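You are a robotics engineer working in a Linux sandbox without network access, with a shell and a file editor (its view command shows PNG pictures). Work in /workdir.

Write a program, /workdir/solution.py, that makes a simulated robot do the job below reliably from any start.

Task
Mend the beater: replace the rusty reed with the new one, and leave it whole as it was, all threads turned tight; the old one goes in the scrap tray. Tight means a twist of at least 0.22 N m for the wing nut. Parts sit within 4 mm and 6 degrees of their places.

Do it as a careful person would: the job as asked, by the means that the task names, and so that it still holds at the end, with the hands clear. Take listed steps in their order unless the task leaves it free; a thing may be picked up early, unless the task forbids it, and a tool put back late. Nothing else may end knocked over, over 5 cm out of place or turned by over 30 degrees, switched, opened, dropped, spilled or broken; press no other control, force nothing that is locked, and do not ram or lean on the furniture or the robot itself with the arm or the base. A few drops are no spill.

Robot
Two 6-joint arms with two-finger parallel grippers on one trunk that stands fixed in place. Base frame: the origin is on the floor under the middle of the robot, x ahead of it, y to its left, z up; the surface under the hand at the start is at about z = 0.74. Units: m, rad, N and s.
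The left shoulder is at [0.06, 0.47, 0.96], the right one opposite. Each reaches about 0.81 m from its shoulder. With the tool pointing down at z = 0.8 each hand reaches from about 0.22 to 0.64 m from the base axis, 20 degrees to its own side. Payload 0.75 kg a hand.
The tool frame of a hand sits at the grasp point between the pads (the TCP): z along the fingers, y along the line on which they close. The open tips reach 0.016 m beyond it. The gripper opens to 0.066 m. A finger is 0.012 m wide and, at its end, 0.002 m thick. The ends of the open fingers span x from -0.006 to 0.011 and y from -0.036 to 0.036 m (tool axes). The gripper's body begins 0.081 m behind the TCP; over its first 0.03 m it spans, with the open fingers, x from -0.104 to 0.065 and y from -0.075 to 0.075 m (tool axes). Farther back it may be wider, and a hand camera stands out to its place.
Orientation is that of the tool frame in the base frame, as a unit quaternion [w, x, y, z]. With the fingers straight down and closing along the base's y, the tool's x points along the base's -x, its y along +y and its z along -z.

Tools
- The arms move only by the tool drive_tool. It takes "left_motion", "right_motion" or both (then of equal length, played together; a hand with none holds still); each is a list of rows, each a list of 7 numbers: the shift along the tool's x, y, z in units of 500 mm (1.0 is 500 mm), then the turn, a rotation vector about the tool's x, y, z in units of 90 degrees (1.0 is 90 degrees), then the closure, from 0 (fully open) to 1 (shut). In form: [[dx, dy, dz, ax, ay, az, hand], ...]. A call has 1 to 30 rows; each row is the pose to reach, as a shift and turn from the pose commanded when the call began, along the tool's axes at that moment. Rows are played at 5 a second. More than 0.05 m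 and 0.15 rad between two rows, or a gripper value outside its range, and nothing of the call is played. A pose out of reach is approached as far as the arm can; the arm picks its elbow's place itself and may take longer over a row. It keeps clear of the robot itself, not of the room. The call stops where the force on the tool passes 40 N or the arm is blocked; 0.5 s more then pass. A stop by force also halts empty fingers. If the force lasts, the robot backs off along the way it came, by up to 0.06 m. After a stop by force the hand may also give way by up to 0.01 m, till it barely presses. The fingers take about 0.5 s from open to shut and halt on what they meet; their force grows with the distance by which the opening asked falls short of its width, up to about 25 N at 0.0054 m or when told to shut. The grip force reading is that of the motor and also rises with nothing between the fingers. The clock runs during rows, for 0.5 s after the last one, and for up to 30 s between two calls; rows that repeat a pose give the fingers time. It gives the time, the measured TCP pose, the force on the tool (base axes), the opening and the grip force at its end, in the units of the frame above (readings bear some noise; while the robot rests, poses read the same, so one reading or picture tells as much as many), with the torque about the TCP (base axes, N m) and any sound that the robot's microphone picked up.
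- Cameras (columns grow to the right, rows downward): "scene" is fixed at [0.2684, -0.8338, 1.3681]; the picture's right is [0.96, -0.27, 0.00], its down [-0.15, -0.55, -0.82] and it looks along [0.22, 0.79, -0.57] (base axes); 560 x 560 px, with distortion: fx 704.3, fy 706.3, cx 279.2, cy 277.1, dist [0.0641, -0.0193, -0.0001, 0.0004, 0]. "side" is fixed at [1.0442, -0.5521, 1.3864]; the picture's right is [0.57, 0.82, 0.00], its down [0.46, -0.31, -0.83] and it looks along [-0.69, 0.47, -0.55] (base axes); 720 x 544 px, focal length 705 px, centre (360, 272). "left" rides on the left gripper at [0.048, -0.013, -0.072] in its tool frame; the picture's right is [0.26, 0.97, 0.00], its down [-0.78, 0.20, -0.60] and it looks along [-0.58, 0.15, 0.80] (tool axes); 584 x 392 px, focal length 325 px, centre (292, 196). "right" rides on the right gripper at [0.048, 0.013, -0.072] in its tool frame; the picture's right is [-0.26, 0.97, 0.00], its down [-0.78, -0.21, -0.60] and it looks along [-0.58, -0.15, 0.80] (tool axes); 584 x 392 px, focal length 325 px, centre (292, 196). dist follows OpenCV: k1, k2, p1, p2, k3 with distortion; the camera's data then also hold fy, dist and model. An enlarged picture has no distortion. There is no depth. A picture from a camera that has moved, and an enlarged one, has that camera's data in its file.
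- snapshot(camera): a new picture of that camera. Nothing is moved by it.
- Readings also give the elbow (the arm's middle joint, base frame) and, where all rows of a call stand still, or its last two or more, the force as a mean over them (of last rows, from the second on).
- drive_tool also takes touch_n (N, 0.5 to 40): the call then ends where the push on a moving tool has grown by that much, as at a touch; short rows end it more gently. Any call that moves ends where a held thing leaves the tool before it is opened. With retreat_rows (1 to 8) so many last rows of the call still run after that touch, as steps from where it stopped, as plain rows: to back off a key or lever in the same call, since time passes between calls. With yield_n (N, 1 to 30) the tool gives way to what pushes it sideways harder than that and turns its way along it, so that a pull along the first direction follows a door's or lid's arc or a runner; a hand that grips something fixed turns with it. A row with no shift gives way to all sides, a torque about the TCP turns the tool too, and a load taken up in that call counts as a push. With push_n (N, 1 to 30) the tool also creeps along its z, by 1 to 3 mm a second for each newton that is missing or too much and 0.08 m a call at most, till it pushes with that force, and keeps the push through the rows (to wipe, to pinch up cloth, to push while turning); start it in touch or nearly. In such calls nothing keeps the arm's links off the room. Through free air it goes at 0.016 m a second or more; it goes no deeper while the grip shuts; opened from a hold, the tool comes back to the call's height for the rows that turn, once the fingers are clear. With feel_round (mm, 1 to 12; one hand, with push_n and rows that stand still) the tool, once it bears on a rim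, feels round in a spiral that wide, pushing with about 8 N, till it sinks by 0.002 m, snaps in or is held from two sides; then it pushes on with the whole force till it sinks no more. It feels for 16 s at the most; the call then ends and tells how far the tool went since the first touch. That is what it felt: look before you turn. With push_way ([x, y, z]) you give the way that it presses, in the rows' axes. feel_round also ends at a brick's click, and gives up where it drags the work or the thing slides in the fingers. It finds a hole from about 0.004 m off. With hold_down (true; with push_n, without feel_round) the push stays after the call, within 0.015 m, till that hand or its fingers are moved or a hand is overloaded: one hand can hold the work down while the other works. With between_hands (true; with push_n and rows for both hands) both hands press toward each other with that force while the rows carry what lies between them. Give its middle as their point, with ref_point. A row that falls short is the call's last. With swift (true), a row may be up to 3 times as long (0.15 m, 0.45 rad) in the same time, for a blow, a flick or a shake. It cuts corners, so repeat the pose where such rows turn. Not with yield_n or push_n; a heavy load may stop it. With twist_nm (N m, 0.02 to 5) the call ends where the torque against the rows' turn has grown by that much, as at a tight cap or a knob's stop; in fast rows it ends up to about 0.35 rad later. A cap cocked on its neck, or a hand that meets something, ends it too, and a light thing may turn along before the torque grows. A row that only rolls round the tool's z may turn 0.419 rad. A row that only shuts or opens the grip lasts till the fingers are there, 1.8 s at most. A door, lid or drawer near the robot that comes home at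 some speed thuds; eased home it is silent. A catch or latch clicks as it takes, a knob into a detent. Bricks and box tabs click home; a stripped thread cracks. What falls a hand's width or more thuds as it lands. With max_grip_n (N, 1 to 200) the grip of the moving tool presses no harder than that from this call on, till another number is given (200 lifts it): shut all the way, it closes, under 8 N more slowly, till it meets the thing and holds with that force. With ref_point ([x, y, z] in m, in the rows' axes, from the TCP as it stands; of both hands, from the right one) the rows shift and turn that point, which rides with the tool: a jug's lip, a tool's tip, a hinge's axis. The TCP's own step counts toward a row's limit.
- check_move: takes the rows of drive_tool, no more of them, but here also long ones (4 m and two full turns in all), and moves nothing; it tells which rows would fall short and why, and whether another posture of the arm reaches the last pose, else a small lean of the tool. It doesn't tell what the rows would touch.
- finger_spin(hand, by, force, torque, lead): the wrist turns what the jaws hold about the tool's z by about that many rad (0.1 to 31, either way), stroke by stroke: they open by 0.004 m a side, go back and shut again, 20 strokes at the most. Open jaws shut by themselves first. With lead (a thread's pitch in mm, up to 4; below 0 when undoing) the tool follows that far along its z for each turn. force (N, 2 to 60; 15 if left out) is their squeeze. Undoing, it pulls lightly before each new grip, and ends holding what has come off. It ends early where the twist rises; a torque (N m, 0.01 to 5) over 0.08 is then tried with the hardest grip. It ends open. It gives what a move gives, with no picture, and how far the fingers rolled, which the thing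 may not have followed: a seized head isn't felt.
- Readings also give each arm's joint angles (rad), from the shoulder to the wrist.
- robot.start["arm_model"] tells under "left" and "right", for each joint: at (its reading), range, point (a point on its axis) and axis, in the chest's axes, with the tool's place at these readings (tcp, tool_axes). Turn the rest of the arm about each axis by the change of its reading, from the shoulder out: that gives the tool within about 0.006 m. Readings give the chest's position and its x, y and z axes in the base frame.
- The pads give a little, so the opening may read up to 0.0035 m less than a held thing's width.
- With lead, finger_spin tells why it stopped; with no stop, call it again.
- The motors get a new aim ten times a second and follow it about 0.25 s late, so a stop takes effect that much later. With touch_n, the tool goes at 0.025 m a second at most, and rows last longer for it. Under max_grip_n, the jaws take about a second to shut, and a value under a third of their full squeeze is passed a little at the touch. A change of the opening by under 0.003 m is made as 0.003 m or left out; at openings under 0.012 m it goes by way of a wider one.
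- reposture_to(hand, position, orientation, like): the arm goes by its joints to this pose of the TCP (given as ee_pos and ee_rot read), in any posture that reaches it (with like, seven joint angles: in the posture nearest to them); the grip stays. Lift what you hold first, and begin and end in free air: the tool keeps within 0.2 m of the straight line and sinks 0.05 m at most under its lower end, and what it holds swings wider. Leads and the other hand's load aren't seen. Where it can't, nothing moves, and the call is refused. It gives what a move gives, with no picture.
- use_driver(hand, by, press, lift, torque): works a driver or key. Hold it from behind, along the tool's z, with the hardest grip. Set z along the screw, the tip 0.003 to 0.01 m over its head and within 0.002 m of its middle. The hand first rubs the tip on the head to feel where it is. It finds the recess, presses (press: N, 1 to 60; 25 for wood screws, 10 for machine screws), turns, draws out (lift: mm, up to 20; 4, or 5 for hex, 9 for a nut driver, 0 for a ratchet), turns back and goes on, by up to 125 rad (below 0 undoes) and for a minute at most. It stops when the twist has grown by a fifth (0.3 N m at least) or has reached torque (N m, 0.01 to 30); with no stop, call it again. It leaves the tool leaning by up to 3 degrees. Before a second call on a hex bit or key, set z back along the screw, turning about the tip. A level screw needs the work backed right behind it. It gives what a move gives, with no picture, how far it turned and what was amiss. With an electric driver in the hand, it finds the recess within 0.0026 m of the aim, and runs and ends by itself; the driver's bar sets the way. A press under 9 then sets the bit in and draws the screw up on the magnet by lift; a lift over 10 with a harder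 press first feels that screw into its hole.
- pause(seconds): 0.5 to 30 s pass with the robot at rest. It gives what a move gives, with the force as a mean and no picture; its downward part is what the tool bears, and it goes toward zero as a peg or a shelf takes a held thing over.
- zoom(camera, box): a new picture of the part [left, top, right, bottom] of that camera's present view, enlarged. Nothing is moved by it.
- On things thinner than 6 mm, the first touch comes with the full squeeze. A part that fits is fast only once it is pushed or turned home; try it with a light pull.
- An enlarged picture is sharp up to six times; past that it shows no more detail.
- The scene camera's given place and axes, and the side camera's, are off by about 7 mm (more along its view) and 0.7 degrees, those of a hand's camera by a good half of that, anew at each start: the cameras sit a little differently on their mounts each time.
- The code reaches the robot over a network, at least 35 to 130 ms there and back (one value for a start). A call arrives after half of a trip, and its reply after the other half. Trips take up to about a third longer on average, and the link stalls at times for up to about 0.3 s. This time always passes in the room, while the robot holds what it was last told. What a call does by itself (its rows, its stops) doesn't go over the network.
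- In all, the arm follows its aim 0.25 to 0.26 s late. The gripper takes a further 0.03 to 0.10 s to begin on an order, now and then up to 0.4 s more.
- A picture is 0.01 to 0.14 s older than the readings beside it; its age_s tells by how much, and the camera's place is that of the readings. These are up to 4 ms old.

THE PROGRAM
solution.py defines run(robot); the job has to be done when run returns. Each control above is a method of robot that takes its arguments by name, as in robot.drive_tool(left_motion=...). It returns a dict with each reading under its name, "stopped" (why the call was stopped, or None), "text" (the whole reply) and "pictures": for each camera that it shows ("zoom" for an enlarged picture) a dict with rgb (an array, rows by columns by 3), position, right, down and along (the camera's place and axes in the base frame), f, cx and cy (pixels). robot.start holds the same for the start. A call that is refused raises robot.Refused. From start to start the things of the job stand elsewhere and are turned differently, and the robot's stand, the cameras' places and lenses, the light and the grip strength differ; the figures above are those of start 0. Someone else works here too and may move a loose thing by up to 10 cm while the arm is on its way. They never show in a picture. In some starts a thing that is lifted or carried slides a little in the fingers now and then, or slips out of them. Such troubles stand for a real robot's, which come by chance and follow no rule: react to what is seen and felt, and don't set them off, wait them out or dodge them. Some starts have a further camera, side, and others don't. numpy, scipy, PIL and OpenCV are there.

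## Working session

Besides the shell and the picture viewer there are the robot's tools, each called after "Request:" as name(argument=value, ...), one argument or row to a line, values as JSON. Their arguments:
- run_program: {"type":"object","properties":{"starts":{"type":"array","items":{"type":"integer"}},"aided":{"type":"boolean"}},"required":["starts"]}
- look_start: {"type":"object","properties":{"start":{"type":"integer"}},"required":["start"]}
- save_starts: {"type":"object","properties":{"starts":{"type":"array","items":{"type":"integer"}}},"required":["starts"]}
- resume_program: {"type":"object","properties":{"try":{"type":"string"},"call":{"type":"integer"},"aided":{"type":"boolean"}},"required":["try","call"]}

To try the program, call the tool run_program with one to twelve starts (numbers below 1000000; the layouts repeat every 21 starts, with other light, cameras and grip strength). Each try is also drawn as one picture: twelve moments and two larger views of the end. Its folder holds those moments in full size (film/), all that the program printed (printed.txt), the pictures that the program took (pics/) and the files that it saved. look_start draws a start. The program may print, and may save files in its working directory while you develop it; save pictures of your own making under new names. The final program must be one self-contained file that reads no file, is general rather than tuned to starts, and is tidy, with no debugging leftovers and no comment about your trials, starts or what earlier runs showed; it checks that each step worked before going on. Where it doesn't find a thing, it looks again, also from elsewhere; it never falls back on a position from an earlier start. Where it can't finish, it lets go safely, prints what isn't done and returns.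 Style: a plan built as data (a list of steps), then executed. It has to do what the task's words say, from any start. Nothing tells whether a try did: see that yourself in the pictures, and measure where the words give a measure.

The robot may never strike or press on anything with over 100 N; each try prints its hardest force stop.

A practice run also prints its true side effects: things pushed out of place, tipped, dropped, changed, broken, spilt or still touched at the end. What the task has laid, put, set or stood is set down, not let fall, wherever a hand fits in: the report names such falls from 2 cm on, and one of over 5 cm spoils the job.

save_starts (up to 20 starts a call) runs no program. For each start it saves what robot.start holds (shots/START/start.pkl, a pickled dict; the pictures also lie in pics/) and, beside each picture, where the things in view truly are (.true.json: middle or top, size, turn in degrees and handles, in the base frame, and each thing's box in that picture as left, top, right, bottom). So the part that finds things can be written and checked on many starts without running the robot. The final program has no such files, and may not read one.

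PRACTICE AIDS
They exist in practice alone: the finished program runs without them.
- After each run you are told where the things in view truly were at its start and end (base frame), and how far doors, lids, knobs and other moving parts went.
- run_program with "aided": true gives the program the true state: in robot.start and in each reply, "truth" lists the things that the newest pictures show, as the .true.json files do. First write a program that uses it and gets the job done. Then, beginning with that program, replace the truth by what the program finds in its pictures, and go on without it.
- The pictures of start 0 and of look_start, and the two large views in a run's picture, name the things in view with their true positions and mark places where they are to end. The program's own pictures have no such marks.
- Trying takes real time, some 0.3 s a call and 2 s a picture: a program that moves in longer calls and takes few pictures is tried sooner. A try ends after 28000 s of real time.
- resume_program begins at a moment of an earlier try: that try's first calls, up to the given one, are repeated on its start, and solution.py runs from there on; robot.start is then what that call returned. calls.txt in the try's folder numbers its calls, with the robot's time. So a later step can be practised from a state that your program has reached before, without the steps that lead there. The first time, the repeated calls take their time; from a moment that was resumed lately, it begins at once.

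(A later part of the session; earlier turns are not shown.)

Request:
run_program(
  starts=[324,325,326,327,328,329,330,331,332,333,334,335],
)

```text
start 324: the program ran to its end; ended at 1398 s after 588 calls; force stops 0; side effects: none; picture: runs/034_start324/film.png
truly, at the start (base frame, m): new reed middle [0.402, -0.4, 0.795], turned 2.0 degrees; reed cap middle [0.46, -0.155, 0.863], turned -90.0 degrees; wing nut middle [0.46, -0.026, 0.885], turned -90.0 degrees; wing nut middle [0.46, -0.284, 0.885], turned -90.0 degrees; rusty reed middle [0.46, -0.155, 0.815], turned -90.0 degrees; scrap top [0.415, 0.11, 0.744], turned -102.0 degrees; scrap tray middle [0.415, 0.11, 0.752], turned -102.0 degrees; loom beater middle [0.46, -0.155, 0.813], turned -90.0 degrees; star knob middle [0.44, 0.28, 0.75], turned -90.0 degrees; wick pin middle [0.541, 0.291, 0.811], turned -90.0 degrees; reed block middle [0.402, -0.4, 0.754], turned -88.0 degrees
truly, at the end (base frame, m): new reed middle [0.466, -0.163, 0.815], turned -90.0 degrees; reed cap middle [0.467, -0.161, 0.863], turned -90.0 degrees; wing nut middle [0.467, -0.033, 0.885], turned -178.0 degrees; wing nut middle [0.466, -0.291, 0.885], turned -120.0 degrees; rusty reed middle [0.419, 0.121, 0.75], turned -12.0 degrees; scrap top [0.415, 0.111, 0.744], turned -102.0 degrees; wick bar middle [0.32, 0.385, 0.746], turned -90.0 degrees; wick pin middle [0.541, 0.339, 0.811], turned -90.0 degrees; reed block middle [0.402, -0.4, 0.754], turned -88.0 degrees; wick pin middle [0.541, 0.291, 0.811], turned -90.0 degrees; star knob middle [0.44, 0.35, 0.75], turned -90.0 degrees; star knob middle [0.44, 0.28, 0.75], turned -90.0 degrees; mould base middle [0.435, 0.525, 0.806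], turned -90.0 degrees; pin block middle [0.54, 0.315, 0.762], turned -90.0 degrees; loom beater middle [0.466, -0.162, 0.813], turned -90.0 degrees
The right nut is tight: it bears 0.35 N m as read.
The left nut is tight: it bears 0.35 N m as read.
DONE

start 325: the program ran to its end; ended at 1576 s after 627 calls; force stops 0; side effects: none; picture: runs/034_start325/film.png
truly, at the start (base frame, m): new reed middle [0.387, -0.343, 0.795], turned -7.0 degrees; reed cap middle [0.46, -0.105, 0.863], turned -90.0 degrees; wing nut middle [0.46, 0.024, 0.885], turned -90.0 degrees; wing nut middle [0.46, -0.234, 0.885], turned -90.0 degrees; rusty reed middle [0.46, -0.105, 0.815], turned -90.0 degrees; scrap top [0.403, 0.139, 0.744], turned -97.0 degrees; scrap tray middle [0.403, 0.139, 0.752], turned -97.0 degrees; reed block middle [0.387, -0.343, 0.754], turned -97.0 degrees; loom beater middle [0.46, -0.105, 0.813], turned -90.0 degrees
truly, at the end (base frame, m): new reed middle [0.457, -0.102, 0.815], turned 90.0 degrees; reed cap middle [0.456, -0.102, 0.863], turned -90.0 degrees; wing nut middle [0.455, 0.026, 0.885], turned -120.0 degrees; wing nut middle [0.458, -0.232, 0.885], turned 165.0 degrees; rusty reed middle [0.411, 0.125, 0.75], turned 173.0 degrees; scrap top [0.403, 0.139, 0.744], turned -97.0 degrees; reed block middle [0.387, -0.343, 0.754], turned -97.0 degrees; star knob middle [0.44, 0.4, 0.75], turned -90.0 degrees; star knob middle [0.44, 0.33, 0.75], turned -90.0 degrees; pin block middle [0.54, 0.365, 0.762], turned -90.0 degrees; mould base middle [0.435, 0.575, 0.806], turned -90.0 degrees; scrap tray middle [0.403, 0.139, 0.752], turned -97.0 degrees
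Trying to put the cap back: the cap has been moved.
The right nut is tight: it bears 0.35 N m as read.
The left nut is tight: it bears 0.35 N m as read.
DONE

start 326: the program ran to its end; ended at 1399 s after 549 calls; force stops 0; side effects: none; picture: runs/034_start326/film.png
truly, at the start (base frame, m): new reed middle [0.44, -0.293, 0.795], turned -3.0 degrees; reed cap middle [0.46, -0.055, 0.863], turned -90.0 degrees; wing nut middle [0.46, 0.074, 0.885], turned -90.0 degrees; wing nut middle [0.46, -0.184, 0.885], turned -90.0 degrees; rusty reed middle [0.46, -0.055, 0.815], turned -90.0 degrees; scrap top [0.406, 0.228, 0.744], turned -104.0 degrees; scrap tray middle [0.406, 0.228, 0.752], turned -104.0 degrees; loom beater middle [0.46, -0.055, 0.813], turned -90.0 degrees; reed block middle [0.44, -0.293, 0.754], turned -93.0 degrees; wick pin middle [0.541, 0.391, 0.811], turned -90.0 degrees; star knob middle [0.44, 0.38, 0.75], turned -90.0 degrees; beater leaflet middle [0.698, -0.003, 0.873], turned -81.0 degrees; wick pin middle [0.541, 0.439, 0.811], turned -90.0 degrees; star knob middle [0.44, 0.45, 0.75], turned -90.0 degrees
truly, at the end (base frame, m): new reed middle [0.46, -0.055, 0.815], turned 90.0 degrees; reed cap middle [0.46, -0.055, 0.863], turned -90.0 degrees; wing nut middle [0.46, 0.073, 0.885], turned -120.0 degrees; wing nut middle [0.461, -0.185, 0.885], turned -121.0 degrees; rusty reed middle [0.405, 0.215, 0.75], turned -14.0 degrees; scrap top [0.406, 0.228, 0.744], turned -104.0 degrees; wick pin middle [0.541, 0.391, 0.811], turned -90.0 degrees; wick pin middle [0.541, 0.439, 0.811], turned -90.0 degrees; wick bar middle [0.32, 0.485, 0.746], turned -90.0 degrees; star knob middle [0.44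, 0.38, 0.75], turned -90.0 degrees; star knob middle [0.44, 0.45, 0.75], turned -90.0 degrees; reed block middle [0.44, -0.293, 0.754], turned -93.0 degrees; scrap tray middle [0.406, 0.228, 0.752], turned -104.0 degrees; pin block middle [0.54, 0.415, 0.762], turned -90.0 degrees
The right nut is tight: it bears 0.35 N m as read.
The left nut is tight: it bears 0.34 N m as read.
DONE

start 327: the program ran to its end; ended at 1443 s after 607 calls; force stops 0; side effects: none; picture: runs/034_start327/film.png
truly, at the start (base frame, m): new reed middle [0.441, -0.158, 0.795], turned -5.0 degrees; reed cap middle [0.46, 0.045, 0.863], turned -90.0 degrees; wing nut middle [0.46, 0.174, 0.885], turned -90.0 degrees; wing nut middle [0.46, -0.084, 0.885], turned -90.0 degrees; rusty reed middle [0.46, 0.045, 0.815], turned -90.0 degrees; scrap top [0.484, 0.319, 0.744], turned -88.0 degrees; scrap tray middle [0.484, 0.319, 0.752], turned -88.0 degrees; reed block middle [0.441, -0.158, 0.754], turned -95.0 degrees; loom beater middle [0.46, 0.045, 0.813], turned -90.0 degrees; wick pin middle [0.541, 0.491, 0.811], turned -90.0 degrees; star knob middle [0.44, 0.48, 0.75], turned -90.0 degrees; wick pin middle [0.541, 0.539, 0.811], turned -90.0 degrees; star knob middle [0.44, 0.55, 0.75], turned -90.0 degrees; pin block middle [0.54, 0.515, 0.762], turned -90.0 degrees
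truly, at the end (base frame, m): new reed middle [0.461, 0.047, 0.815], turned -90.0 degrees; reed cap middle [0.462, 0.045, 0.863], turned -90.0 degrees; wing nut middle [0.461, 0.175, 0.885], turned -118.0 degrees; wing nut middle [0.461, -0.083, 0.885], turned -121.0 degrees; rusty reed middle [0.485, 0.305, 0.75], turned 2.0 degrees; scrap top [0.484, 0.319, 0.744], turned -88.0 degrees; wick pin middle [0.541, 0.491, 0.811], turned -90.0 degrees; wick pin middle [0.541, 0.539, 0.811], turned -90.0 degrees; star knob middle [0.44, 0.48, 0.75], turned -90.0 degrees; wick bar middle [0.32, 0.585, 0.746], turned -90.0 degrees; scrap tray middle [0.484, 0.319, 0.752], turned -88.0 degrees; star knob middle [0.44, 0.55, 0.75], turned -90.0 degrees; reed block middle [0.441, -0.158, 0.754], turned -95.0 degrees; pin block middle [0.54, 0.515, 0.762], turned -90.0 degrees
The right nut is tight: it bears 0.35 N m as read.
The left nut is tight: it bears 0.35 N m as read.
DONE

start 328: the program ran to its end; ended at 1455 s after 556 calls; force stops 0; side effects: none; picture: runs/034_start328/film.png
truly, at the start (base frame, m): new reed middle [0.466, -0.317, 0.795], turned -11.0 degrees; reed cap middle [0.46, -0.105, 0.863], turned -90.0 degrees; wing nut middle [0.46, 0.024, 0.885], turned -90.0 degrees; wing nut middle [0.46, -0.234, 0.885], turned -90.0 degrees; rusty reed middle [0.46, -0.105, 0.815], turned -90.0 degrees; scrap top [0.471, 0.173, 0.744], turned -66.0 degrees; reed block middle [0.466, -0.317, 0.754], turned -101.0 degrees; scrap tray middle [0.471, 0.173, 0.752], turned -66.0 degrees; loom beater middle [0.46, -0.105, 0.813], turned -90.0 degrees; wick pin middle [0.541, 0.341, 0.811], turned -90.0 degrees; star knob middle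 [0.44, 0.33, 0.75], turned -90.0 degrees; beater leaflet middle [0.71, -0.169, 0.873], turned -93.0 degrees; wick pin middle [0.541, 0.389, 0.811], turned -90.0 degrees; star knob middle [0.44, 0.4, 0.75], turned -90.0 degrees; pin block middle [0.54, 0.365, 0.762], turned -90.0 degrees
truly, at the end (base frame, m): new reed middle [0.471, -0.114, 0.815], turned -90.0 degrees; reed cap middle [0.472, -0.114, 0.863], turned -90.0 degrees; wing nut middle [0.472, 0.014, 0.885], turned -136.0 degrees; wing nut middle [0.471, -0.244, 0.885], turned -59.0 degrees; rusty reed middle [0.477, 0.173, 0.75], turned -157.0 degrees; scrap top [0.471, 0.173, 0.744], turned -66.0 degrees; wick pin middle [0.541, 0.389, 0.811], turned -90.0 degrees; wick bar middle [0.32, 0.435, 0.746], turned -90.0 degrees; wick pin middle [0.541, 0.341, 0.811], turned -90.0 degrees; star knob middle [0.44, 0.4, 0.75], turned -90.0 degrees; star knob middle [0.44, 0.33, 0.75], turned -90.0 degrees; reed block middle [0.466, -0.317, 0.754], turned -101.0 degrees; pin block middle [0.54, 0.365, 0.762], turned -90.0 degrees; mould base middle [0.435, 0.575, 0.806], turned -90.0 degrees
Trying to set the new reed in the frame: the new reed sits askew in the fingers.
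The right nut is tight: it bears 0.35 N m as read.
The left nut is tight: it bears 0.35 N m as read.
DONE

start 329: the program ran to its end; ended at 1888 s after 744 calls; force stops 0; side effects: none; picture: runs/034_start329/film.png
truly, at the start (base frame, m): new reed middle [0.459, -0.36, 0.795], turned -2.0 degrees; reed cap middle [0.56, -0.155, 0.863], turned -90.0 degrees; wing nut middle [0.56, -0.026, 0.885], turned -90.0 degrees; wing nut middle [0.56, -0.284, 0.885], turned -90.0 degrees; rusty reed middle [0.56, -0.155, 0.815], turned -90.0 degrees; scrap top [0.516, 0.128, 0.744], turned -71.0 degrees; scrap tray middle [0.516, 0.128, 0.752], turned -71.0 degrees; reed block middle [0.459, -0.36, 0.754], turned -92.0 degrees; loom beater middle [0.56, -0.155, 0.813], turned -90.0 degrees; star knob middle [0.54, 0.28, 0.75], turned -90.0 degrees; wick pin middle [0.641, 0.291, 0.811], turned -90.0 degrees; wick bar middle [0.42, 0.385, 0.746], turned -90.0 degrees; wick pin middle [0.641, 0.339, 0.811], turned -90.0 degrees; star knob middle [0.54, 0.35, 0.75], turned -90.0 degrees
truly, at the end (base frame, m): new reed middle [0.562, -0.161, 0.815], turned -90.0 degrees; reed cap middle [0.562, -0.162, 0.863], turned -90.0 degrees; wing nut middle [0.562, -0.034, 0.885], turned -120.0 degrees; wing nut middle [0.562, -0.292, 0.885], turned -122.0 degrees; rusty reed middle [0.524, 0.115, 0.75], turned 19.0 degrees; scrap top [0.516, 0.127, 0.744], turned -71.0 degrees; wick bar middle [0.42, 0.385, 0.746], turned -90.0 degrees; reed block middle [0.459, -0.36, 0.754], turned -92.0 degrees; star knob middle [0.54, 0.35, 0.75], turned -90.0 degrees; wick pin middle [0.641, 0.339, 0.811], turned -90.0 degrees; wick pin middle [0.641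, 0.291, 0.811], turned -90.0 degrees; star knob middle [0.54, 0.28, 0.75], turned -90.0 degrees
Trying to set the new reed in the frame: the new reed does not sit in its place.
Trying to screw the right nut on tight: the right nut sits askew in the fingers.
The right nut is tight: it bears 0.35 N m as read.
The left nut is tight: it bears 0.35 N m as read.
DONE

start 330: the program ran to its end; ended at 1396 s after 566 calls; force stops 0; side effects: none; picture: runs/034_start330/film.png
truly, at the start (base frame, m): new reed middle [0.381, -0.193, 0.795], turned -8.0 degrees; reed cap middle [0.46, 0.045, 0.863], turned -90.0 degrees; wing nut middle [0.46, 0.174, 0.885], turned -90.0 degrees; wing nut middle [0.46, -0.084, 0.885], turned -90.0 degrees; rusty reed middle [0.46, 0.045, 0.815], turned -90.0 degrees; scrap top [0.427, 0.318, 0.744], turned -99.0 degrees; loom beater middle [0.46, 0.045, 0.813], turned -90.0 degrees; scrap tray middle [0.427, 0.318, 0.752], turned -99.0 degrees; reed block middle [0.381, -0.193, 0.754], turned -98.0 degrees; wick pin middle [0.541, 0.491, 0.811], turned -90.0 degrees; star knob middle [0.44, 0.48, 0.75], turned -90.0 degrees
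truly, at the end (base frame, m): new reed middle [0.458, 0.043, 0.815], turned -90.0 degrees; reed cap middle [0.459, 0.042, 0.863], turned -90.0 degrees; wing nut middle [0.459, 0.17, 0.885], turned -125.0 degrees; wing nut middle [0.457, -0.088, 0.885], turned -121.0 degrees; rusty reed middle [0.428, 0.305, 0.75], turned -9.0 degrees; scrap top [0.427, 0.318, 0.744], turned -99.0 degrees; wick pin middle [0.541, 0.491, 0.811], turned -90.0 degrees; scrap tray middle [0.427, 0.318, 0.752], turned -99.0 degrees; star knob middle [0.44, 0.48, 0.75], turned -90.0 degrees; reed block middle [0.381, -0.193, 0.754], turned -98.0 degrees; wick bar middle [0.32, 0.585, 0.746], turned -90.0 degrees; star knob middle [0.44, 0.55, 0.75], turned -90.0 degrees; pin block middle [0.54, 0.515, 0.762], turned -90.0 degrees
The right nut is tight: it bears 0.35 N m as read.
The left nut is tight: it bears 0.35 N m as read.
DONE

start 331: the program ran to its end; ended at 1460 s after 588 calls; force stops 0; side effects: none; picture: runs/034_start331/film.png
truly, at the start (base frame, m): new reed middle [0.426, -0.271, 0.795], turned -4.0 degrees; reed cap middle [0.46, -0.055, 0.863], turned -90.0 degrees; wing nut middle [0.46, 0.074, 0.885], turned -90.0 degrees; wing nut middle [0.46, -0.184, 0.885], turned -90.0 degrees; rusty reed middle [0.46, -0.055, 0.815], turned -90.0 degrees; scrap top [0.42, 0.21, 0.744], turned -75.0 degrees; scrap tray middle [0.42, 0.21, 0.752], turned -75.0 degrees; loom beater middle [0.46, -0.055, 0.813], turned -90.0 degrees; reed block middle [0.426, -0.271, 0.754], turned -94.0 degrees; wick pin middle [0.541, 0.391, 0.811], turned -90.0 degrees; star knob middle [0.44, 0.38, 0.75], turned -90.0 degrees; wick pin middle [0.541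, 0.439, 0.811], turned -90.0 degrees; beater leaflet middle [0.713, -0.042, 0.873], turned -88.0 degrees; star knob middle [0.44, 0.45, 0.75], turned -90.0 degrees; pin block middle [0.54, 0.415, 0.762], turned -90.0 degrees
truly, at the end (base frame, m): new reed middle [0.458, -0.05, 0.815], turned -90.0 degrees; reed cap middle [0.459, -0.052, 0.863], turned -90.0 degrees; wing nut middle [0.458, 0.077, 0.885], turned -118.0 degrees; wing nut middle [0.459, -0.181, 0.885], turned -118.0 degrees; rusty reed middle [0.415, 0.223, 0.75], turned 15.0 degrees; scrap top [0.42, 0.211, 0.744], turned -75.0 degrees; wick pin middle [0.541, 0.391, 0.811], turned -90.0 degrees; wick pin middle [0.541, 0.439, 0.811], turned -90.0 degrees; wick bar middle [0.32, 0.485, 0.746], turned -90.0 degrees; star knob middle [0.44, 0.38, 0.75], turned -90.0 degrees; star knob middle [0.44, 0.45, 0.75], turned -90.0 degrees; reed block middle [0.426, -0.271, 0.754], turned -93.0 degrees; scrap tray middle [0.42, 0.211, 0.752], turned -75.0 degrees; pin block middle [0.54, 0.415, 0.762], turned -90.0 degrees
Trying to put the cap back: the cap has been moved.
The right nut is tight: it bears 0.35 N m as read.
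The left nut is tight: it bears 0.34 N m as read.
DONE

start 332: the program ran to its end; ended at 1455 s after 612 calls; force stops 0; side effects: none; picture: runs/034_start332/film.png
truly, at the start (base frame, m): new reed middle [0.405, -0.33, 0.795], turned -13.0 degrees; reed cap middle [0.46, -0.105, 0.863], turned -90.0 degrees; wing nut middle [0.46, 0.024, 0.885], turned -90.0 degrees; wing nut middle [0.46, -0.234, 0.885], turned -90.0 degrees; rusty reed middle [0.46, -0.105, 0.815], turned -90.0 degrees; scrap top [0.498, 0.184, 0.744], turned -90.0 degrees; loom beater middle [0.46, -0.105, 0.813], turned -90.0 degrees; scrap tray middle [0.498, 0.184, 0.752], turned -90.0 degrees; wick pin middle [0.541, 0.341, 0.811], turned -90.0 degrees; reed block middle [0.405, -0.33, 0.754], turned -103.0 degrees; star knob middle [0.44, 0.33, 0.75], turned -90.0 degrees; wick pin middle [0.541, 0.389, 0.811], turned -90.0 degrees; star knob middle [0.44, 0.4, 0.75], turned -90.0 degrees; pin block middle [0.54, 0.365, 0.762], turned -90.0 degrees; beater leaflet middle [0.7, -0.121, 0.873], turned -96.0 degrees
truly, at the end (base frame, m): new reed middle [0.464, -0.108, 0.815], turned -91.0 degrees; reed cap middle [0.464, -0.109, 0.863], turned -91.0 degrees; wing nut middle [0.466, 0.019, 0.885], turned -119.0 degrees; wing nut middle [0.463, -0.239, 0.885], turned 172.0 degrees; rusty reed middle [0.5, 0.198, 0.75], turned 1.0 degrees; scrap top [0.498, 0.184, 0.744], turned -89.0 degrees; wick pin middle [0.541, 0.389, 0.811], turned -90.0 degrees; wick pin middle [0.541, 0.341, 0.811], turned -90.0 degrees; wick bar middle [0.32, 0.435, 0.746], turned -90.0 degrees; reed block middle [0.405, -0.33, 0.754], turned -103.0 degrees; star knob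 middle [0.44, 0.4, 0.75], turned -90.0 degrees; star knob middle [0.44, 0.33, 0.75], turned -90.0 degrees; pin block middle [0.54, 0.365, 0.762], turned -90.0 degrees; mould base middle [0.435, 0.575, 0.806], turned -90.0 degrees
Trying to take off the cap: the right arm was stopped: stopped in row 9 (right hand): the held thing left the tool; the commanded pose is now the measured one.
The right nut is tight: it bears 0.35 N m as read.
The left nut is tight: it bears 0.35 N m as read.
DONE

start 333: the program ran to its end; ended at 1456 s after 548 calls; force stops 0; side effects: none; picture: runs/034_start333/film.png
truly, at the start (base frame, m): new reed middle [0.367, -0.22, 0.795], turned 2.0 degrees; reed cap middle [0.41, -0.005, 0.863], turned -90.0 degrees; wing nut middle [0.41, 0.124, 0.885], turned -90.0 degrees; wing nut middle [0.41, -0.134, 0.885], turned -90.0 degrees; rusty reed middle [0.41, -0.005, 0.815], turned -90.0 degrees; scrap top [0.428, 0.286, 0.744], turned -89.0 degrees; loom beater middle [0.41, -0.005, 0.813], turned -90.0 degrees; reed block middle [0.367, -0.22, 0.754], turned -88.0 degrees; beater leaflet middle [0.644, -0.021, 0.873], turned -96.0 degrees; scrap tray middle [0.428, 0.286, 0.752], turned -89.0 degrees
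truly, at the end (base frame, m): new reed middle [0.414, -0.005, 0.815], turned 89.0 degrees; reed cap middle [0.414, -0.007, 0.863], turned -91.0 degrees; wing nut middle [0.416, 0.122, 0.885], turned -135.0 degrees; wing nut middle [0.413, -0.136, 0.885], turned -119.0 degrees; rusty reed middle [0.432, 0.297, 0.75], turned 1.0 degrees; scrap top [0.428, 0.286, 0.744], turned -88.0 degrees; wick pin middle [0.491, 0.441, 0.811], turned -90.0 degrees; wick pin middle [0.491, 0.489, 0.811], turned -90.0 degrees; star knob middle [0.39, 0.43, 0.75], turned -90.0 degrees; star knob middle [0.39, 0.5, 0.75], turned -90.0 degrees; wick bar middle [0.27, 0.535, 0.746], turned -90.0 degrees; scrap tray middle [0.428, 0.286, 0.752], turned -88.0 degrees; reed block middle [0.367, -0.222, 0.754], turned -88.0 degrees; pin block middle [0.49, 0.465, 0.762], turned -90.0 degrees
The right nut is tight: it bears 0.35 N m as read.
The left nut is tight: it bears 0.35 N m as read.
DONE

start 334: the program ran to its end; ended at 1401 s after 592 calls; force stops 0; side effects: none; picture: runs/034_start334/film.png
truly, at the start (base frame, m): new reed middle [0.408, -0.256, 0.795], turned 4.0 degrees; reed cap middle [0.46, -0.055, 0.863], turned -90.0 degrees; wing nut middle [0.46, 0.074, 0.885], turned -90.0 degrees; wing nut middle [0.46, -0.184, 0.885], turned -90.0 degrees; rusty reed middle [0.46, -0.055, 0.815], turned -90.0 degrees; scrap top [0.432, 0.236, 0.744], turned -92.0 degrees; loom beater middle [0.46, -0.055, 0.813], turned -90.0 degrees; reed block middle [0.408, -0.256, 0.754], turned -86.0 degrees; scrap tray middle [0.432, 0.236, 0.752], turned -92.0 degrees; beater leaflet middle [0.713, -0.068, 0.873], turned -93.0 degrees
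truly, at the end (base frame, m): new reed middle [0.469, -0.064, 0.815], turned 89.0 degrees; reed cap middle [0.469, -0.066, 0.863], turned -91.0 degrees; wing nut middle [0.472, 0.063, 0.885], turned -120.0 degrees; wing nut middle [0.467, -0.195, 0.885], turned -120.0 degrees; rusty reed middle [0.438, 0.25, 0.75], turned -2.0 degrees; scrap top [0.432, 0.236, 0.744], turned -92.0 degrees; wick pin middle [0.541, 0.391, 0.811], turned -90.0 degrees; wick pin middle [0.541, 0.439, 0.811], turned -90.0 degrees; wick bar middle [0.32, 0.485, 0.746], turned -90.0 degrees; star knob middle [0.44, 0.38, 0.75], turned -90.0 degrees; star knob middle [0.44, 0.45, 0.75], turned -90.0 degrees; reed block middle [0.408, -0.256, 0.754], turned -86.0 degrees; scrap tray middle [0.432, 0.236, 0.752], turned -92.0 degrees; pin block middle [0.54, 0.415, 0.762], turned -90.0 degrees
The right nut is tight: it bears 0.35 N m as read.
The left nut is tight: it bears 0.34 N m as read.
DONE

start 335: the program ran to its end; ended at 1566 s after 592 calls; force stops 0; side effects: none; picture: runs/034_start335/film.png
truly, at the start (base frame, m): new reed middle [0.416, -0.264, 0.795], turned 7.0 degrees; reed cap middle [0.46, -0.055, 0.863], turned -90.0 degrees; wing nut middle [0.46, 0.074, 0.885], turned -90.0 degrees; wing nut middle [0.46, -0.184, 0.885], turned -90.0 degrees; rusty reed middle [0.46, -0.055, 0.815], turned -90.0 degrees; scrap top [0.461, 0.206, 0.744], turned -95.0 degrees; reed block middle [0.416, -0.264, 0.754], turned -83.0 degrees; loom beater middle [0.46, -0.055, 0.813], turned -90.0 degrees; scrap tray middle [0.461, 0.206, 0.752], turned -95.0 degrees
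truly, at the end (base frame, m): new reed middle [0.463, -0.058, 0.815], turned -91.0 degrees; reed cap middle [0.463, -0.059, 0.863], turned -91.0 degrees; wing nut middle [0.465, 0.07, 0.885], turned -119.0 degrees; wing nut middle [0.461, -0.188, 0.885], turned -121.0 degrees; rusty reed middle [0.465, 0.218, 0.75], turned -5.0 degrees; scrap top [0.461, 0.206, 0.744], turned -95.0 degrees; wick pin middle [0.541, 0.391, 0.811], turned -90.0 degrees; wick pin middle [0.541, 0.439, 0.811], turned -90.0 degrees; wick bar middle [0.32, 0.485, 0.746], turned -90.0 degrees; star knob middle [0.44, 0.38, 0.75], turned -90.0 degrees; star knob middle [0.44, 0.45, 0.75], turned -90.0 degrees; reed block middle [0.416, -0.264, 0.754], turned -83.0 degrees; pin block middle [0.54, 0.415, 0.762], turned -90.0 degrees; scrap tray middle [0.461, 0.206, 0.752], turned -95.0 degrees
Trying to take off the cap: the right arm was stopped: stopped in row 8 (right hand): the held thing left the tool; the commanded pose is now the measured one.
Trying to take off the cap: the right arm was stopped: stopped in row 12 (right hand): the held thing left the tool; the commanded pose is now the measured one.
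Trying to lay the rusty reed in the tray: the rusty reed has slid in the fingers.
The right nut is tight: it bears 0.35 N m as read.
The left nut is tight: it bears 0.35 N m as read.
DONE
```

```bash
cd /workdir; for s in 324 325 326 327 328 329 330 331 332 333 334 335; do echo "== $s"; grep TROUBLE runs/034_start$s/trace.txt | cut -c1-220; done; ls runs/034_start329 | head -30; cat runs/034_start329/printed.txt
```

```text
== 324
== 325
291 TROUBLE ('the cap has been moved',) fit_cap>take>lift_out>reach_for>confirm
== 326
== 327
== 328
242 TROUBLE ('the new reed sits askew in the fingers',) run>carry_out>fit_reed>fit>watch
== 329
331 TROUBLE ('the new reed does not sit in its place',) <module>>run>carry_out>fit_reed>fit
482 TROUBLE ('the right nut sits askew in the fingers',) <lambda>>screw_on>fit>enter>watch
== 330
== 331
284 TROUBLE ('the cap has been moved',) fit_cap>take>lift_out>reach_for>confirm
== 332
211 TROUBLE ('the right arm was stopped: stopped in row 9 (right hand): the held thing left the tool; the commanded pose is now the measured one',) carry_out>remove_cap>take>lift_out>check
== 333
== 334
== 335
217 TROUBLE ('the right arm was stopped: stopped in row 8 (right hand): the held thing left the tool; the commanded pose is now the measured one',) carry_out>remove_cap>take>lift_out>check
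234 TROUBLE ('the right arm was stopped: stopped in row 12 (right hand): the held thing left the tool; the commanded pose is now the measured one',) remove_cap>lay>lower>travel>check
259 TROUBLE ('the rusty reed has slid in the fingers',) _run_code><module>>run>carry_out>scrap_reed
calls.txt
film
film.png
log.pkl
pics
printed.txt
see0007_001.jpg
see0007_001.pkl
see0007_002.jpg
see0007_002.pkl
see0009_003.jpg
see0009_003.pkl
see0009_004.jpg
see0009_004.pkl
see0011_005.jpg
see0011_005.pkl
see0011_006.jpg
see0011_006.pkl
see0014_007.jpg
see0014_007.pkl
see0014_008.jpg
see0014_008.pkl
see0016_009.jpg
see0016_009.pkl
see0016_010.jpg
see0016_010.pkl
see0018_011.jpg
see0018_011.pkl
see0018_012.jpg
see0018_012.pkl
Trying to set the new reed in the frame: the new reed does not sit in its place.
Trying to screw the right nut on tight: the right nut sits askew in the fingers.
The right nut is tight: it bears 0.35 N m as read.
The left nut is tight: it bears 0.35 N m as read.
DONE
```

View /workdir/runs/034_start329/film.png

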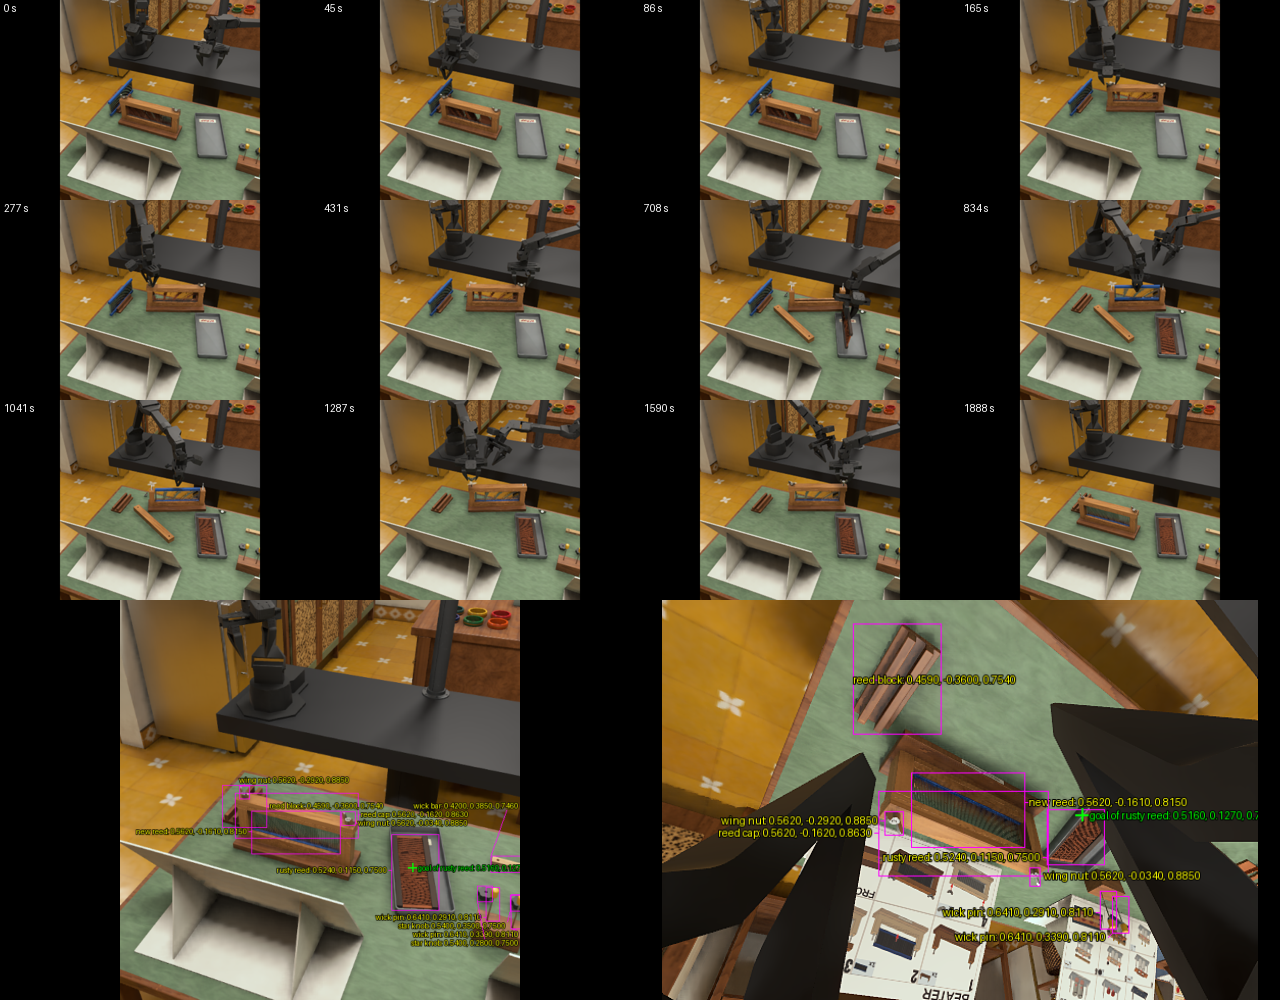

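```bash
cd /workdir; awk '$1>=275 && $1<=380' runs/034_start329/trace.txt | cut -c1-200 | head -70; echo; awk '$1>=205 && $1<=275' runs/034_start335/trace.txt | cut -c1-200; echo; awk '$1>=205 && $1<=245' runs/034_start332/trace.txt | cut -c1-200
```

```text
277 shut_on right new reed w0.0066
279 see_load True w0.0066 [   2.67   -0.07   68.55 -127.52 -127.02    0.35]
282 see_load True w0.0066 [  1.52  -0.06  68.94 127.07 127.09   0.  ]
283 see_load True w0.0066 [  1.61  -0.02  68.65 127.1  127.04  -0.05]
286 see_load True w0.0066 [  2.05  -0.04  68.66 127.85 126.7    0.09]
287 see_load True w0.0066 [  2.07   0.05  68.45 127.87 126.65   0.01]
291 see_load True w0.0066 [   2.14    0.04   68.5  -127.68 -126.82    0.  ]
292 see_load True w0.0066 [   2.16   -0.01   68.48 -127.68 -126.82    0.03]
292 align [ 0.99  0.07 -0.48  0.04  0.07 -0.41]
295 see_load True w0.0066 [  2.19  -0.02  68.54 127.63 126.91   0.16]
296 see_load True w0.0066 [  2.21  -0.04  68.36 127.62 126.9    0.11]
298 see_load True w0.0066 [   2.62   -0.33   68.56 -127.48 -126.6    -0.3 ]
299 see_load True w0.0066 [   2.72   -0.13   68.23 -127.61 -126.6    -0.09]
304 see_load True w0.0066 [   2.7    -0.22   68.31 -127.73 -126.44   -0.17]
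305 see_load True w0.0066 [   2.7    -0.14   68.25 -127.72 -126.5    -0.12]
305 align [ 0.19 -1.4  -1.2   1.04 -1.39 -0.9 ]
307 see_load True w0.0066 [   3.44   -0.21   68.23 -127.62 -126.11    0.16]
308 see_load True w0.0066 [   3.46   -0.23   68.22 -127.63 -126.12    0.2 ]
310 see_load True w0.0066 [   4.43    0.82   68.1  -127.6  -126.36    2.01]
311 see_load True w0.0066 [  4.1    1.39  67.52 127.38 127.13  -2.25]
316 see_load True w0.0066 [   4.36    0.9    68.53 -127.41 -126.72    1.96]
317 see_load True w0.0066 [   4.61    1.3    68.13 -127.54 -126.77    2.29]
322 see_load True w0.0066 [   4.64    1.18   68.17 -127.39 -126.76    2.22]
323 see_load True w0.0066 [   4.65    1.27   68.22 -127.38 -126.87    2.33]
323 align [ 0.75 -0.24 -0.29  0.77 -0.24 -0.37]
325 see_load True w0.0066 [   4.69    1.11   68.3  -127.42 -126.67    2.04]
326 see_load True w0.0066 [   4.74    1.1    68.2  -127.47 -126.66    2.13]
331 TROUBLE ('the new reed does not sit in its place',) <module>>run>carry_out>fit_reed>fit
343 shut_on right new reed w0.0061
345 see_load True w0.0061 [   3.51   -1.02   67.59 -126.92  127.52    0.26]
348 see_load True w0.0061 [   1.49   -1.13   67.25  127.16 -127.08   -1.16]
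349 see_load True w0.0061 [   1.49   -1.23   67.2   127.16 -127.08   -1.16]
352 see_load True w0.0061 [   1.44   -1.34   67.34  127.19 -127.14   -1.29]
353 see_load True w0.0061 [   1.3    -1.49   66.52 -126.97  127.35    1.41]
357 see_load True w0.0061 [   1.17   -1.67   66.61 -126.95  127.17    1.54]
358 see_load True w0.0061 [   1.12   -1.33   66.46 -127.    127.33    1.31]
360 see_load True w0.0061 [   1.21   -1.54   66.49 -127.04  127.19    1.56]
361 see_load True w0.0061 [   1.73   -1.16   65.81  127.06 -127.01   -2.05]
363 see_load True w0.0061 [   1.2    -1.5    66.01 -126.88  127.17    1.56]
364 see_load True w0.0061 [   1.15   -1.27   65.76 -126.81  127.33    1.4 ]
364 align [-0.22  0.66  0.77  0.83  0.67 -1.39]
372 see_load True w0.0061 [   1.17   -1.38   65.93 -127.01  127.13    1.57]
373 see_load True w0.0061 [   1.14   -1.25   65.71 -126.96  127.23    1.42]
375 see_load True w0.0061 [   1.12   -0.95   65.83  127.22 -127.29   -1.14]
376 see_load True w0.0061 [   1.14   -0.95   65.83  127.23 -127.22   -1.19]
380 see_load True w0.0061 [   1.21   -0.77   65.94  127.15 -126.99   -1.07]

216 shut_on right cap w0.0338
217 STOP drive_tool stopped in row 8 (right hand): the held thing left the tool; the commanded pose is now the 
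217 TROUBLE ('the right arm was stopped: stopped in row 8 (right hand): the held thing left the tool; the commanded pose is now the measured one',) carry_out>remove_cap>take>lift_out>check
231 shut_on right cap w0.0338
233 see_load True w0.0338 [   6.01   -0.17   19.52  117.21 -117.45  -18.99]
234 STOP drive_tool stopped in row 12 (right hand): the held thing left the tool; the commanded pose is now th thud
234 TROUBLE ('the right arm was stopped: stopped in row 12 (right hand): the held thing left the tool; the commanded pose is now the measured one',) remove_cap>lay>lower>travel>check
255 shut_on left rusty reed w0.007
257 see_load True w0.007 [  13.43    0.43   67.82 -121.12 -120.77   13.14]
259 see_load True w0.0054 [  13.18    0.52   61.21 -120.91 -120.61   13.6 ]
259 TROUBLE ('the rusty reed has slid in the fingers',) _run_code><module>>run>carry_out>scrap_reed
262 share_in_tray left camera mat 0.000
263 share_in_tray scene camera mat 0.000
270 share_in_tray left camera wood 0.721

210 shut_on right cap w0.0335
211 STOP drive_tool stopped in row 9 (right hand): the held thing left the tool; the commanded pose is now the 
211 TROUBLE ('the right arm was stopped: stopped in row 9 (right hand): the held thing left the tool; the commanded pose is now the measured one',) carry_out>remove_cap>take>lift_out>check
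230 shut_on right cap w0.0335
232 see_load True w0.0335 [   3.71   -0.19   19.17  120.26 -120.55  -13.78]
234 see_load True w0.0335 [   3.71   -0.17   19.13  120.22 -120.53  -13.71]
```

```bash
cd /workdir; cat src/a_geom.py src/b_shapes.py src/c_belief.py
```

```text
"""Mend the beater: nuts and cap off, the rusty reed to the tray, the new one in, cap and nuts on and tight.

The arms' readings and the cameras' mounts are too rough for the fits of this job. So the poses of arms, cameras
and things are estimated together, by matching the things' edges in the pictures, and each move is aimed by that.
The plan and its execution are at the end of the file.
"""

import collections
import contextlib
import functools
import itertools

import cv2
import numpy as np
from scipy.linalg import block_diag
from scipy.spatial import ConvexHull
from scipy.spatial.transform import Rotation

MM = 1e-3
DEG = np.pi / 180
X, Y, Z = np.eye(3)


class Trouble(Exception):
    """A step did not work."""


# ---------------------------------------------------------------- poses

def turn(vector):
    return cv2.Rodrigues(np.array(vector, float))[0]


def turn_of(matrix):
    return Rotation.from_matrix(matrix[:3, :3]).as_rotvec()


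def pose(place=(0, 0, 0), axes=None):
    result = np.eye(4)
    result[:3, 3] = place
    if axes is not None:
        result[:3, :3] = axes
    return result


def turned(vector):
    return pose(axes=turn(vector))


def flat(x, y, z, yaw):
    return pose((x, y, z), turn(Z * yaw))


def inv(p):
    return pose(-p[:3, :3].T @ p[:3, 3], p[:3, :3].T)


def at(p, points):
    return np.asarray(points, float) @ p[:3, :3].T + p[:3, 3]


def nudged(p, step):
    """The pose shifted by step[:3] and turned about its own origin by step[3:] (outer axes)."""
    return pose(p[:3, 3] + step[:3], turn(step[3:]) @ p[:3, :3])


def gap(a, b):
    """The step that takes pose a to pose b."""
    return np.r_[b[:3, 3] - a[:3, 3], turn_of(b[:3, :3] @ a[:3, :3].T)]


def raised(p, height):
    return pose(Z * height) @ p


def yaw_of(p):
    return np.arctan2(-p[0, 1], p[1, 1])


def tilt_of(p):
    return np.arccos(np.clip(p[2, 2], -1, 1))


def levelled(p, length):
    """The pose of something long, with its lower end brought up to its higher one."""
    along = p[:3, 1]
    return nudged(p, np.r_[Z * abs(along[2]) * length / 2, np.cross(along, unit(along * (1, 1, 0)))])


def norm(v):
    return float(np.linalg.norm(v))


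def unit(v):
    return v / np.maximum(np.linalg.norm(v, axis=-1, keepdims=True), 1e-12)


def doubts(across=0.0, up=0.0, tilt=0.0, yaw=0.0):
    """Standard deviations of a pose, from mm and degrees."""
    return np.array([across * MM, across * MM, up * MM, tilt * DEG, tilt * DEG, yaw * DEG])


# ---------------------------------------------------------------- shapes

class Part:
    """A convex piece: its planes, dots along its edges and, if it has a colour to be known by, those edges."""

    def __init__(self, corners, colour=None, rounding=0.0):
        self.corners = np.asarray(corners, float) * MM
        self.colour, self.rounding = colour, rounding * MM
        hull = ConvexHull(self.corners)
        self.planes = np.unique(hull.equations.round(6), axis=0)
        edges = []
        for i, others in enumerate(hull.neighbors):
            for j in others:
                n1, n2 = hull.equations[i, :3], hull.equations[j, :3]
                if i < j and n1 @ n2 < 0.999:
                    a, b = set(hull.simplices[i]) & set(hull.simplices[j])
                    edges.append([self.corners[a], self.corners[b], n1, n2])
        self.edges = np.reshape(edges if colour else [], (-1, 4, 3))
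        dots = np.concatenate([np.linspace(a, b, min(int(norm(b - a) / 0.018), 20) + 2) for a, b, _, _ in edges])
        self.dots = dots[np.unique((dots / 0.004).round(), axis=0, return_index=True)[1]]


class Solids:
    """Shapes at their poses, gathered to measure the room round them."""

    def __init__(self, solids):
        parts = [(part, where, back) for shape, where in solids for back in [inv(where)] for part in shape]
        self.planes = np.concatenate([part.planes @ back for part, _, back in parts])
        self.firsts = np.cumsum([0] + [len(part.planes) for part, _, _ in parts[:-1]])
        self.dots = np.concatenate([at(where, part.dots) for part, where, _ in parts])
        self.low, self.high = self.dots.min(axis=0) - 0.04, self.dots.max(axis=0) + 0.04

    def distance(self, points):
        heights = self.planes[:, :3] @ points.T + self.planes[:, 3:]
        return np.maximum.reduceat(heights, self.firsts).min(initial=0.04)

    def room(self, other):
        """At least so far apart are the two; below zero they overlap."""
        return min(a.distance(b.dots[np.all((b.dots > a.low) & (b.dots < a.high), axis=1)])
                   for a, b in ((self, other), (other, self)))


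def box(xs, ys, zs, colour=None, rounding=0.0):
    """A box from its spans in mm; a single number stands for plus and minus that much."""
    spans = [(-s, s) if np.isscalar(s) else s for s in (xs, ys, zs)]
    return Part(list(itertools.product(*spans)), colour, rounding)


def rod(y, *rings):
    """A round piece of metal, from the radius and the height of each of its rings."""
    angles = np.linspace(0, 2 * np.pi, 20, endpoint=False)
    return Part([(radius * np.cos(a), y + radius * np.sin(a), z) for a in angles for radius, z in rings], "metal")


def bar(low, high, colour):
    """One of a reed's two long bars, with its chamfers."""
    outline = [(6, low + 2), (6, high - 2), (4, high), (4, low)]
    return Part([(s * x, y, z) for x, z in outline for s in (-1, 1) for y in (-114, 114)], colour)


def reed_shape(colour):
    return [bar(0, 14, colour), bar(76, 90, colour), box(2, 112, (14, 76))]


def wing(side):
    outline = [(6, 3), (11.7, 3), (20, 11.5), (20, 18.1), (17.3, 20.9), (12.1, 20.9), (6, 11.7)]
    return Part([(x, side * y, z) for y, z in outline for x in (-1.9, 1.9)], "metal", 0.4)


def tumbled(roll):
    """The cap's pose on the table when it has rolled about its length by so many degrees."""
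    height = 0.012 * abs(np.cos(roll * DEG)) + 0.017 * abs(np.sin(roll * DEG))
    return pose(Z * height, turn(Y * roll * DEG)) @ pose(-0.012 * Z)


def leaflet(foot, ys):
    return Part([(foot + x, y, z) for x, z in ((0, 0), (195, 275), (350, 275), (350, 0)) for y in ys])


def finger(side):
    """A finger in the tool's frame, with the hand shut."""
    def blade(*sections):
        return [(x, side * y, z) for xs, ys, z in sections for x in xs for y in ys]
    tip, middle = ((-1.4, 8.6), (-0.4, 1.1), 15.4), ((-15.2, 16.4), (3.2, 18.9), -25)
    return [Part(blade(tip, middle), "dark"), Part(blade(middle, ((-24, 26), (3, 27), -42), ((-24, 26), (3, 27), -70)))]


# The things of the job have their origin under their middle, y along their length and z up.
FRAME = [box(45, 150.2, (0, 16.3), "wood", 1.8),
         box(17, 116, (16, 42.5), "wood", 0.6),
         box(17, (116, 142), (16, 111), "wood", 0.8),
         box(17, (-142, -116), (16, 111), "wood", 0.8),
         *(rod(y, (3, 111), (3, 145.3), (2.1, 147)) for y in (129, -129))]
CAP = [box(17, 146, (0, 24), "wood", 0.5)]
NUT = [rod(0, (7.3, 0), (7.3, 11)), wing(1), wing(-1)]
BLOCK = [box(28, 70, (0, 10), "wood", 1), box(18.5, 70, (10, 28), "wood", 0.6)]
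TRAY = [box(62.5, 135, (0, 25), "grey", 1)]

PALM = [box(25, 76, (-100, -72)), box(45, 38, (-215, -81)), box((-105, 66), 26, (-150, -81)),
        box((30, 68), 34, (-100, -62))]
LINKS = {1: [box((-35, 85), 45, (0, 335))], 2: [box(35, 40, (-30, 325))]}

# Room that the arms leave alone, from the table's top: the table and the robot's own stand, and,
# from where the beater is found, the leaflets that lean back behind it and the other work beyond the tray.
FURNITURE = [box((100, 1200), 1000, (-100, 0)), box((-250, 175), 620, (0, 97)), box((-250, -70), 70, (0, 800))]
NEIGHBOURS = [leaflet(105, (-400, 175)), leaflet(180, (175, 900)),
              box((-100, 300), (437, 900), (0, 140)), box((-260, 300), (415, 900), (0, 25))]


# ---------------------------------------------------------------- what is known, and how well

class Belief:
    """One Gaussian over the errors of all poses: arms, cameras and things."""

    def __init__(self):
        self.things, self.cov = [], np.zeros((0, 0))

    def add(self, thing, doubt):
        thing.slot = slice(len(self.cov), len(self.cov) + len(doubt))
        self.cov = block_diag(self.cov, np.diag(np.square(doubt)))
        self.things.append(thing)

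    def state(self):
        return [thing.value for thing in self.things], self.cov.copy()

    def restore(self, state, step=None):
        """Go back to an earlier state, and on from it by a step."""
        for thing, value in zip(self.things, state[0]):
            thing.value = value if step is None else thing.stepped(value, step[thing.slot])
        self.cov = state[1].copy()

    def measure(self, rates, change, doubt):
        """Take in that what changes with the errors at these rates has to change by so much."""
        gain = self.cov @ rates.T @ np.linalg.inv(rates @ self.cov @ rates.T + np.diag(np.square(doubt) + 1e-14))
        self.restore((self.state()[0], self.cov - gain @ rates @ self.cov), gain @ change)


class Thing:
    """A shape at an uncertain pose (its value) on the parent that carries it."""

    def __init__(self, belief, name, shape=(), parent=None, value=np.eye(4), doubt=np.zeros(6)):
        self.belief, self.name, self.shape, self.parent, self.value = belief, name, shape, parent, value
        self.found = True
        belief.add(self, doubt)

    stepped = staticmethod(nudged)

    @property
    def pose(self):
        return self.parent.pose @ self.value if self.parent else self.value

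    def own_rates(self):
        axes = self.parent.pose[:3, :3] if self.parent else np.eye(3)
        return np.block([[axes, np.cross(self.pose[:3, 3], axes.T).T], [0 * axes, axes]])

    def rates(self):
        """How it shifts (taken at the base's origin) and turns with each error."""
        rates = self.parent.rates() if self.parent else np.zeros((6, len(self.belief.cov)))
        rates[:, self.slot] = self.own_rates()
        return rates

    def rates_from(self, other):
        """The same as seen from another thing, with the shift taken at its own origin."""
        rates = self.rates() - other.rates()
        rates[:3] -= np.cross(self.pose[:3, 3], rates[3:].T).T
        return rates

    def hang_on(self, parent):
        """From now on it rides with this parent."""
        rates, value = self.rates(), inv(parent.pose) @ self.pose
        self.parent, self.value = parent, value
        change = np.eye(len(self.belief.cov))
        change[self.slot] = np.linalg.solve(self.own_rates(), rates - parent.rates())
        self.belief.cov = change @ self.belief.cov @ change.T

    def loosen(self, doubt, pivot=None, own_axes=False):
        """It may have shifted and turned by so much, about its origin or a point of its parent."""
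        root = np.kron(np.eye(2), self.value[:3, :3]) * doubt if own_axes else np.diag(doubt)
        if pivot is not None:
            root[:3] += np.cross(root[3:].T, self.value[:3, 3] - pivot).T
        self.belief.cov[self.slot, self.slot] += root @ root.T

    def place(self, value, doubt, parent=None):
        """Forget where it was: it is now at this pose on its parent."""
        self.parent, self.value = parent or self.parent, value
        self.belief.cov[self.slot] = self.belief.cov[:, self.slot] = 0
        self.loosen(doubt)

    def pin(self, value, doubt):
        """Take it as measured that it is at this pose on its parent; inf leaves a direction open."""
        known = np.isfinite(doubt)
        self.belief.measure(np.eye(len(self.belief.cov))[self.slot][known], gap(self.value, value)[known], doubt[known])

    def solids(self):
        return [(self.shape, self.pose)] if self.shape and self.found else []

    def rides_on(self, other):
        return self is other or bool(self.parent and self.parent.rides_on(other))
```

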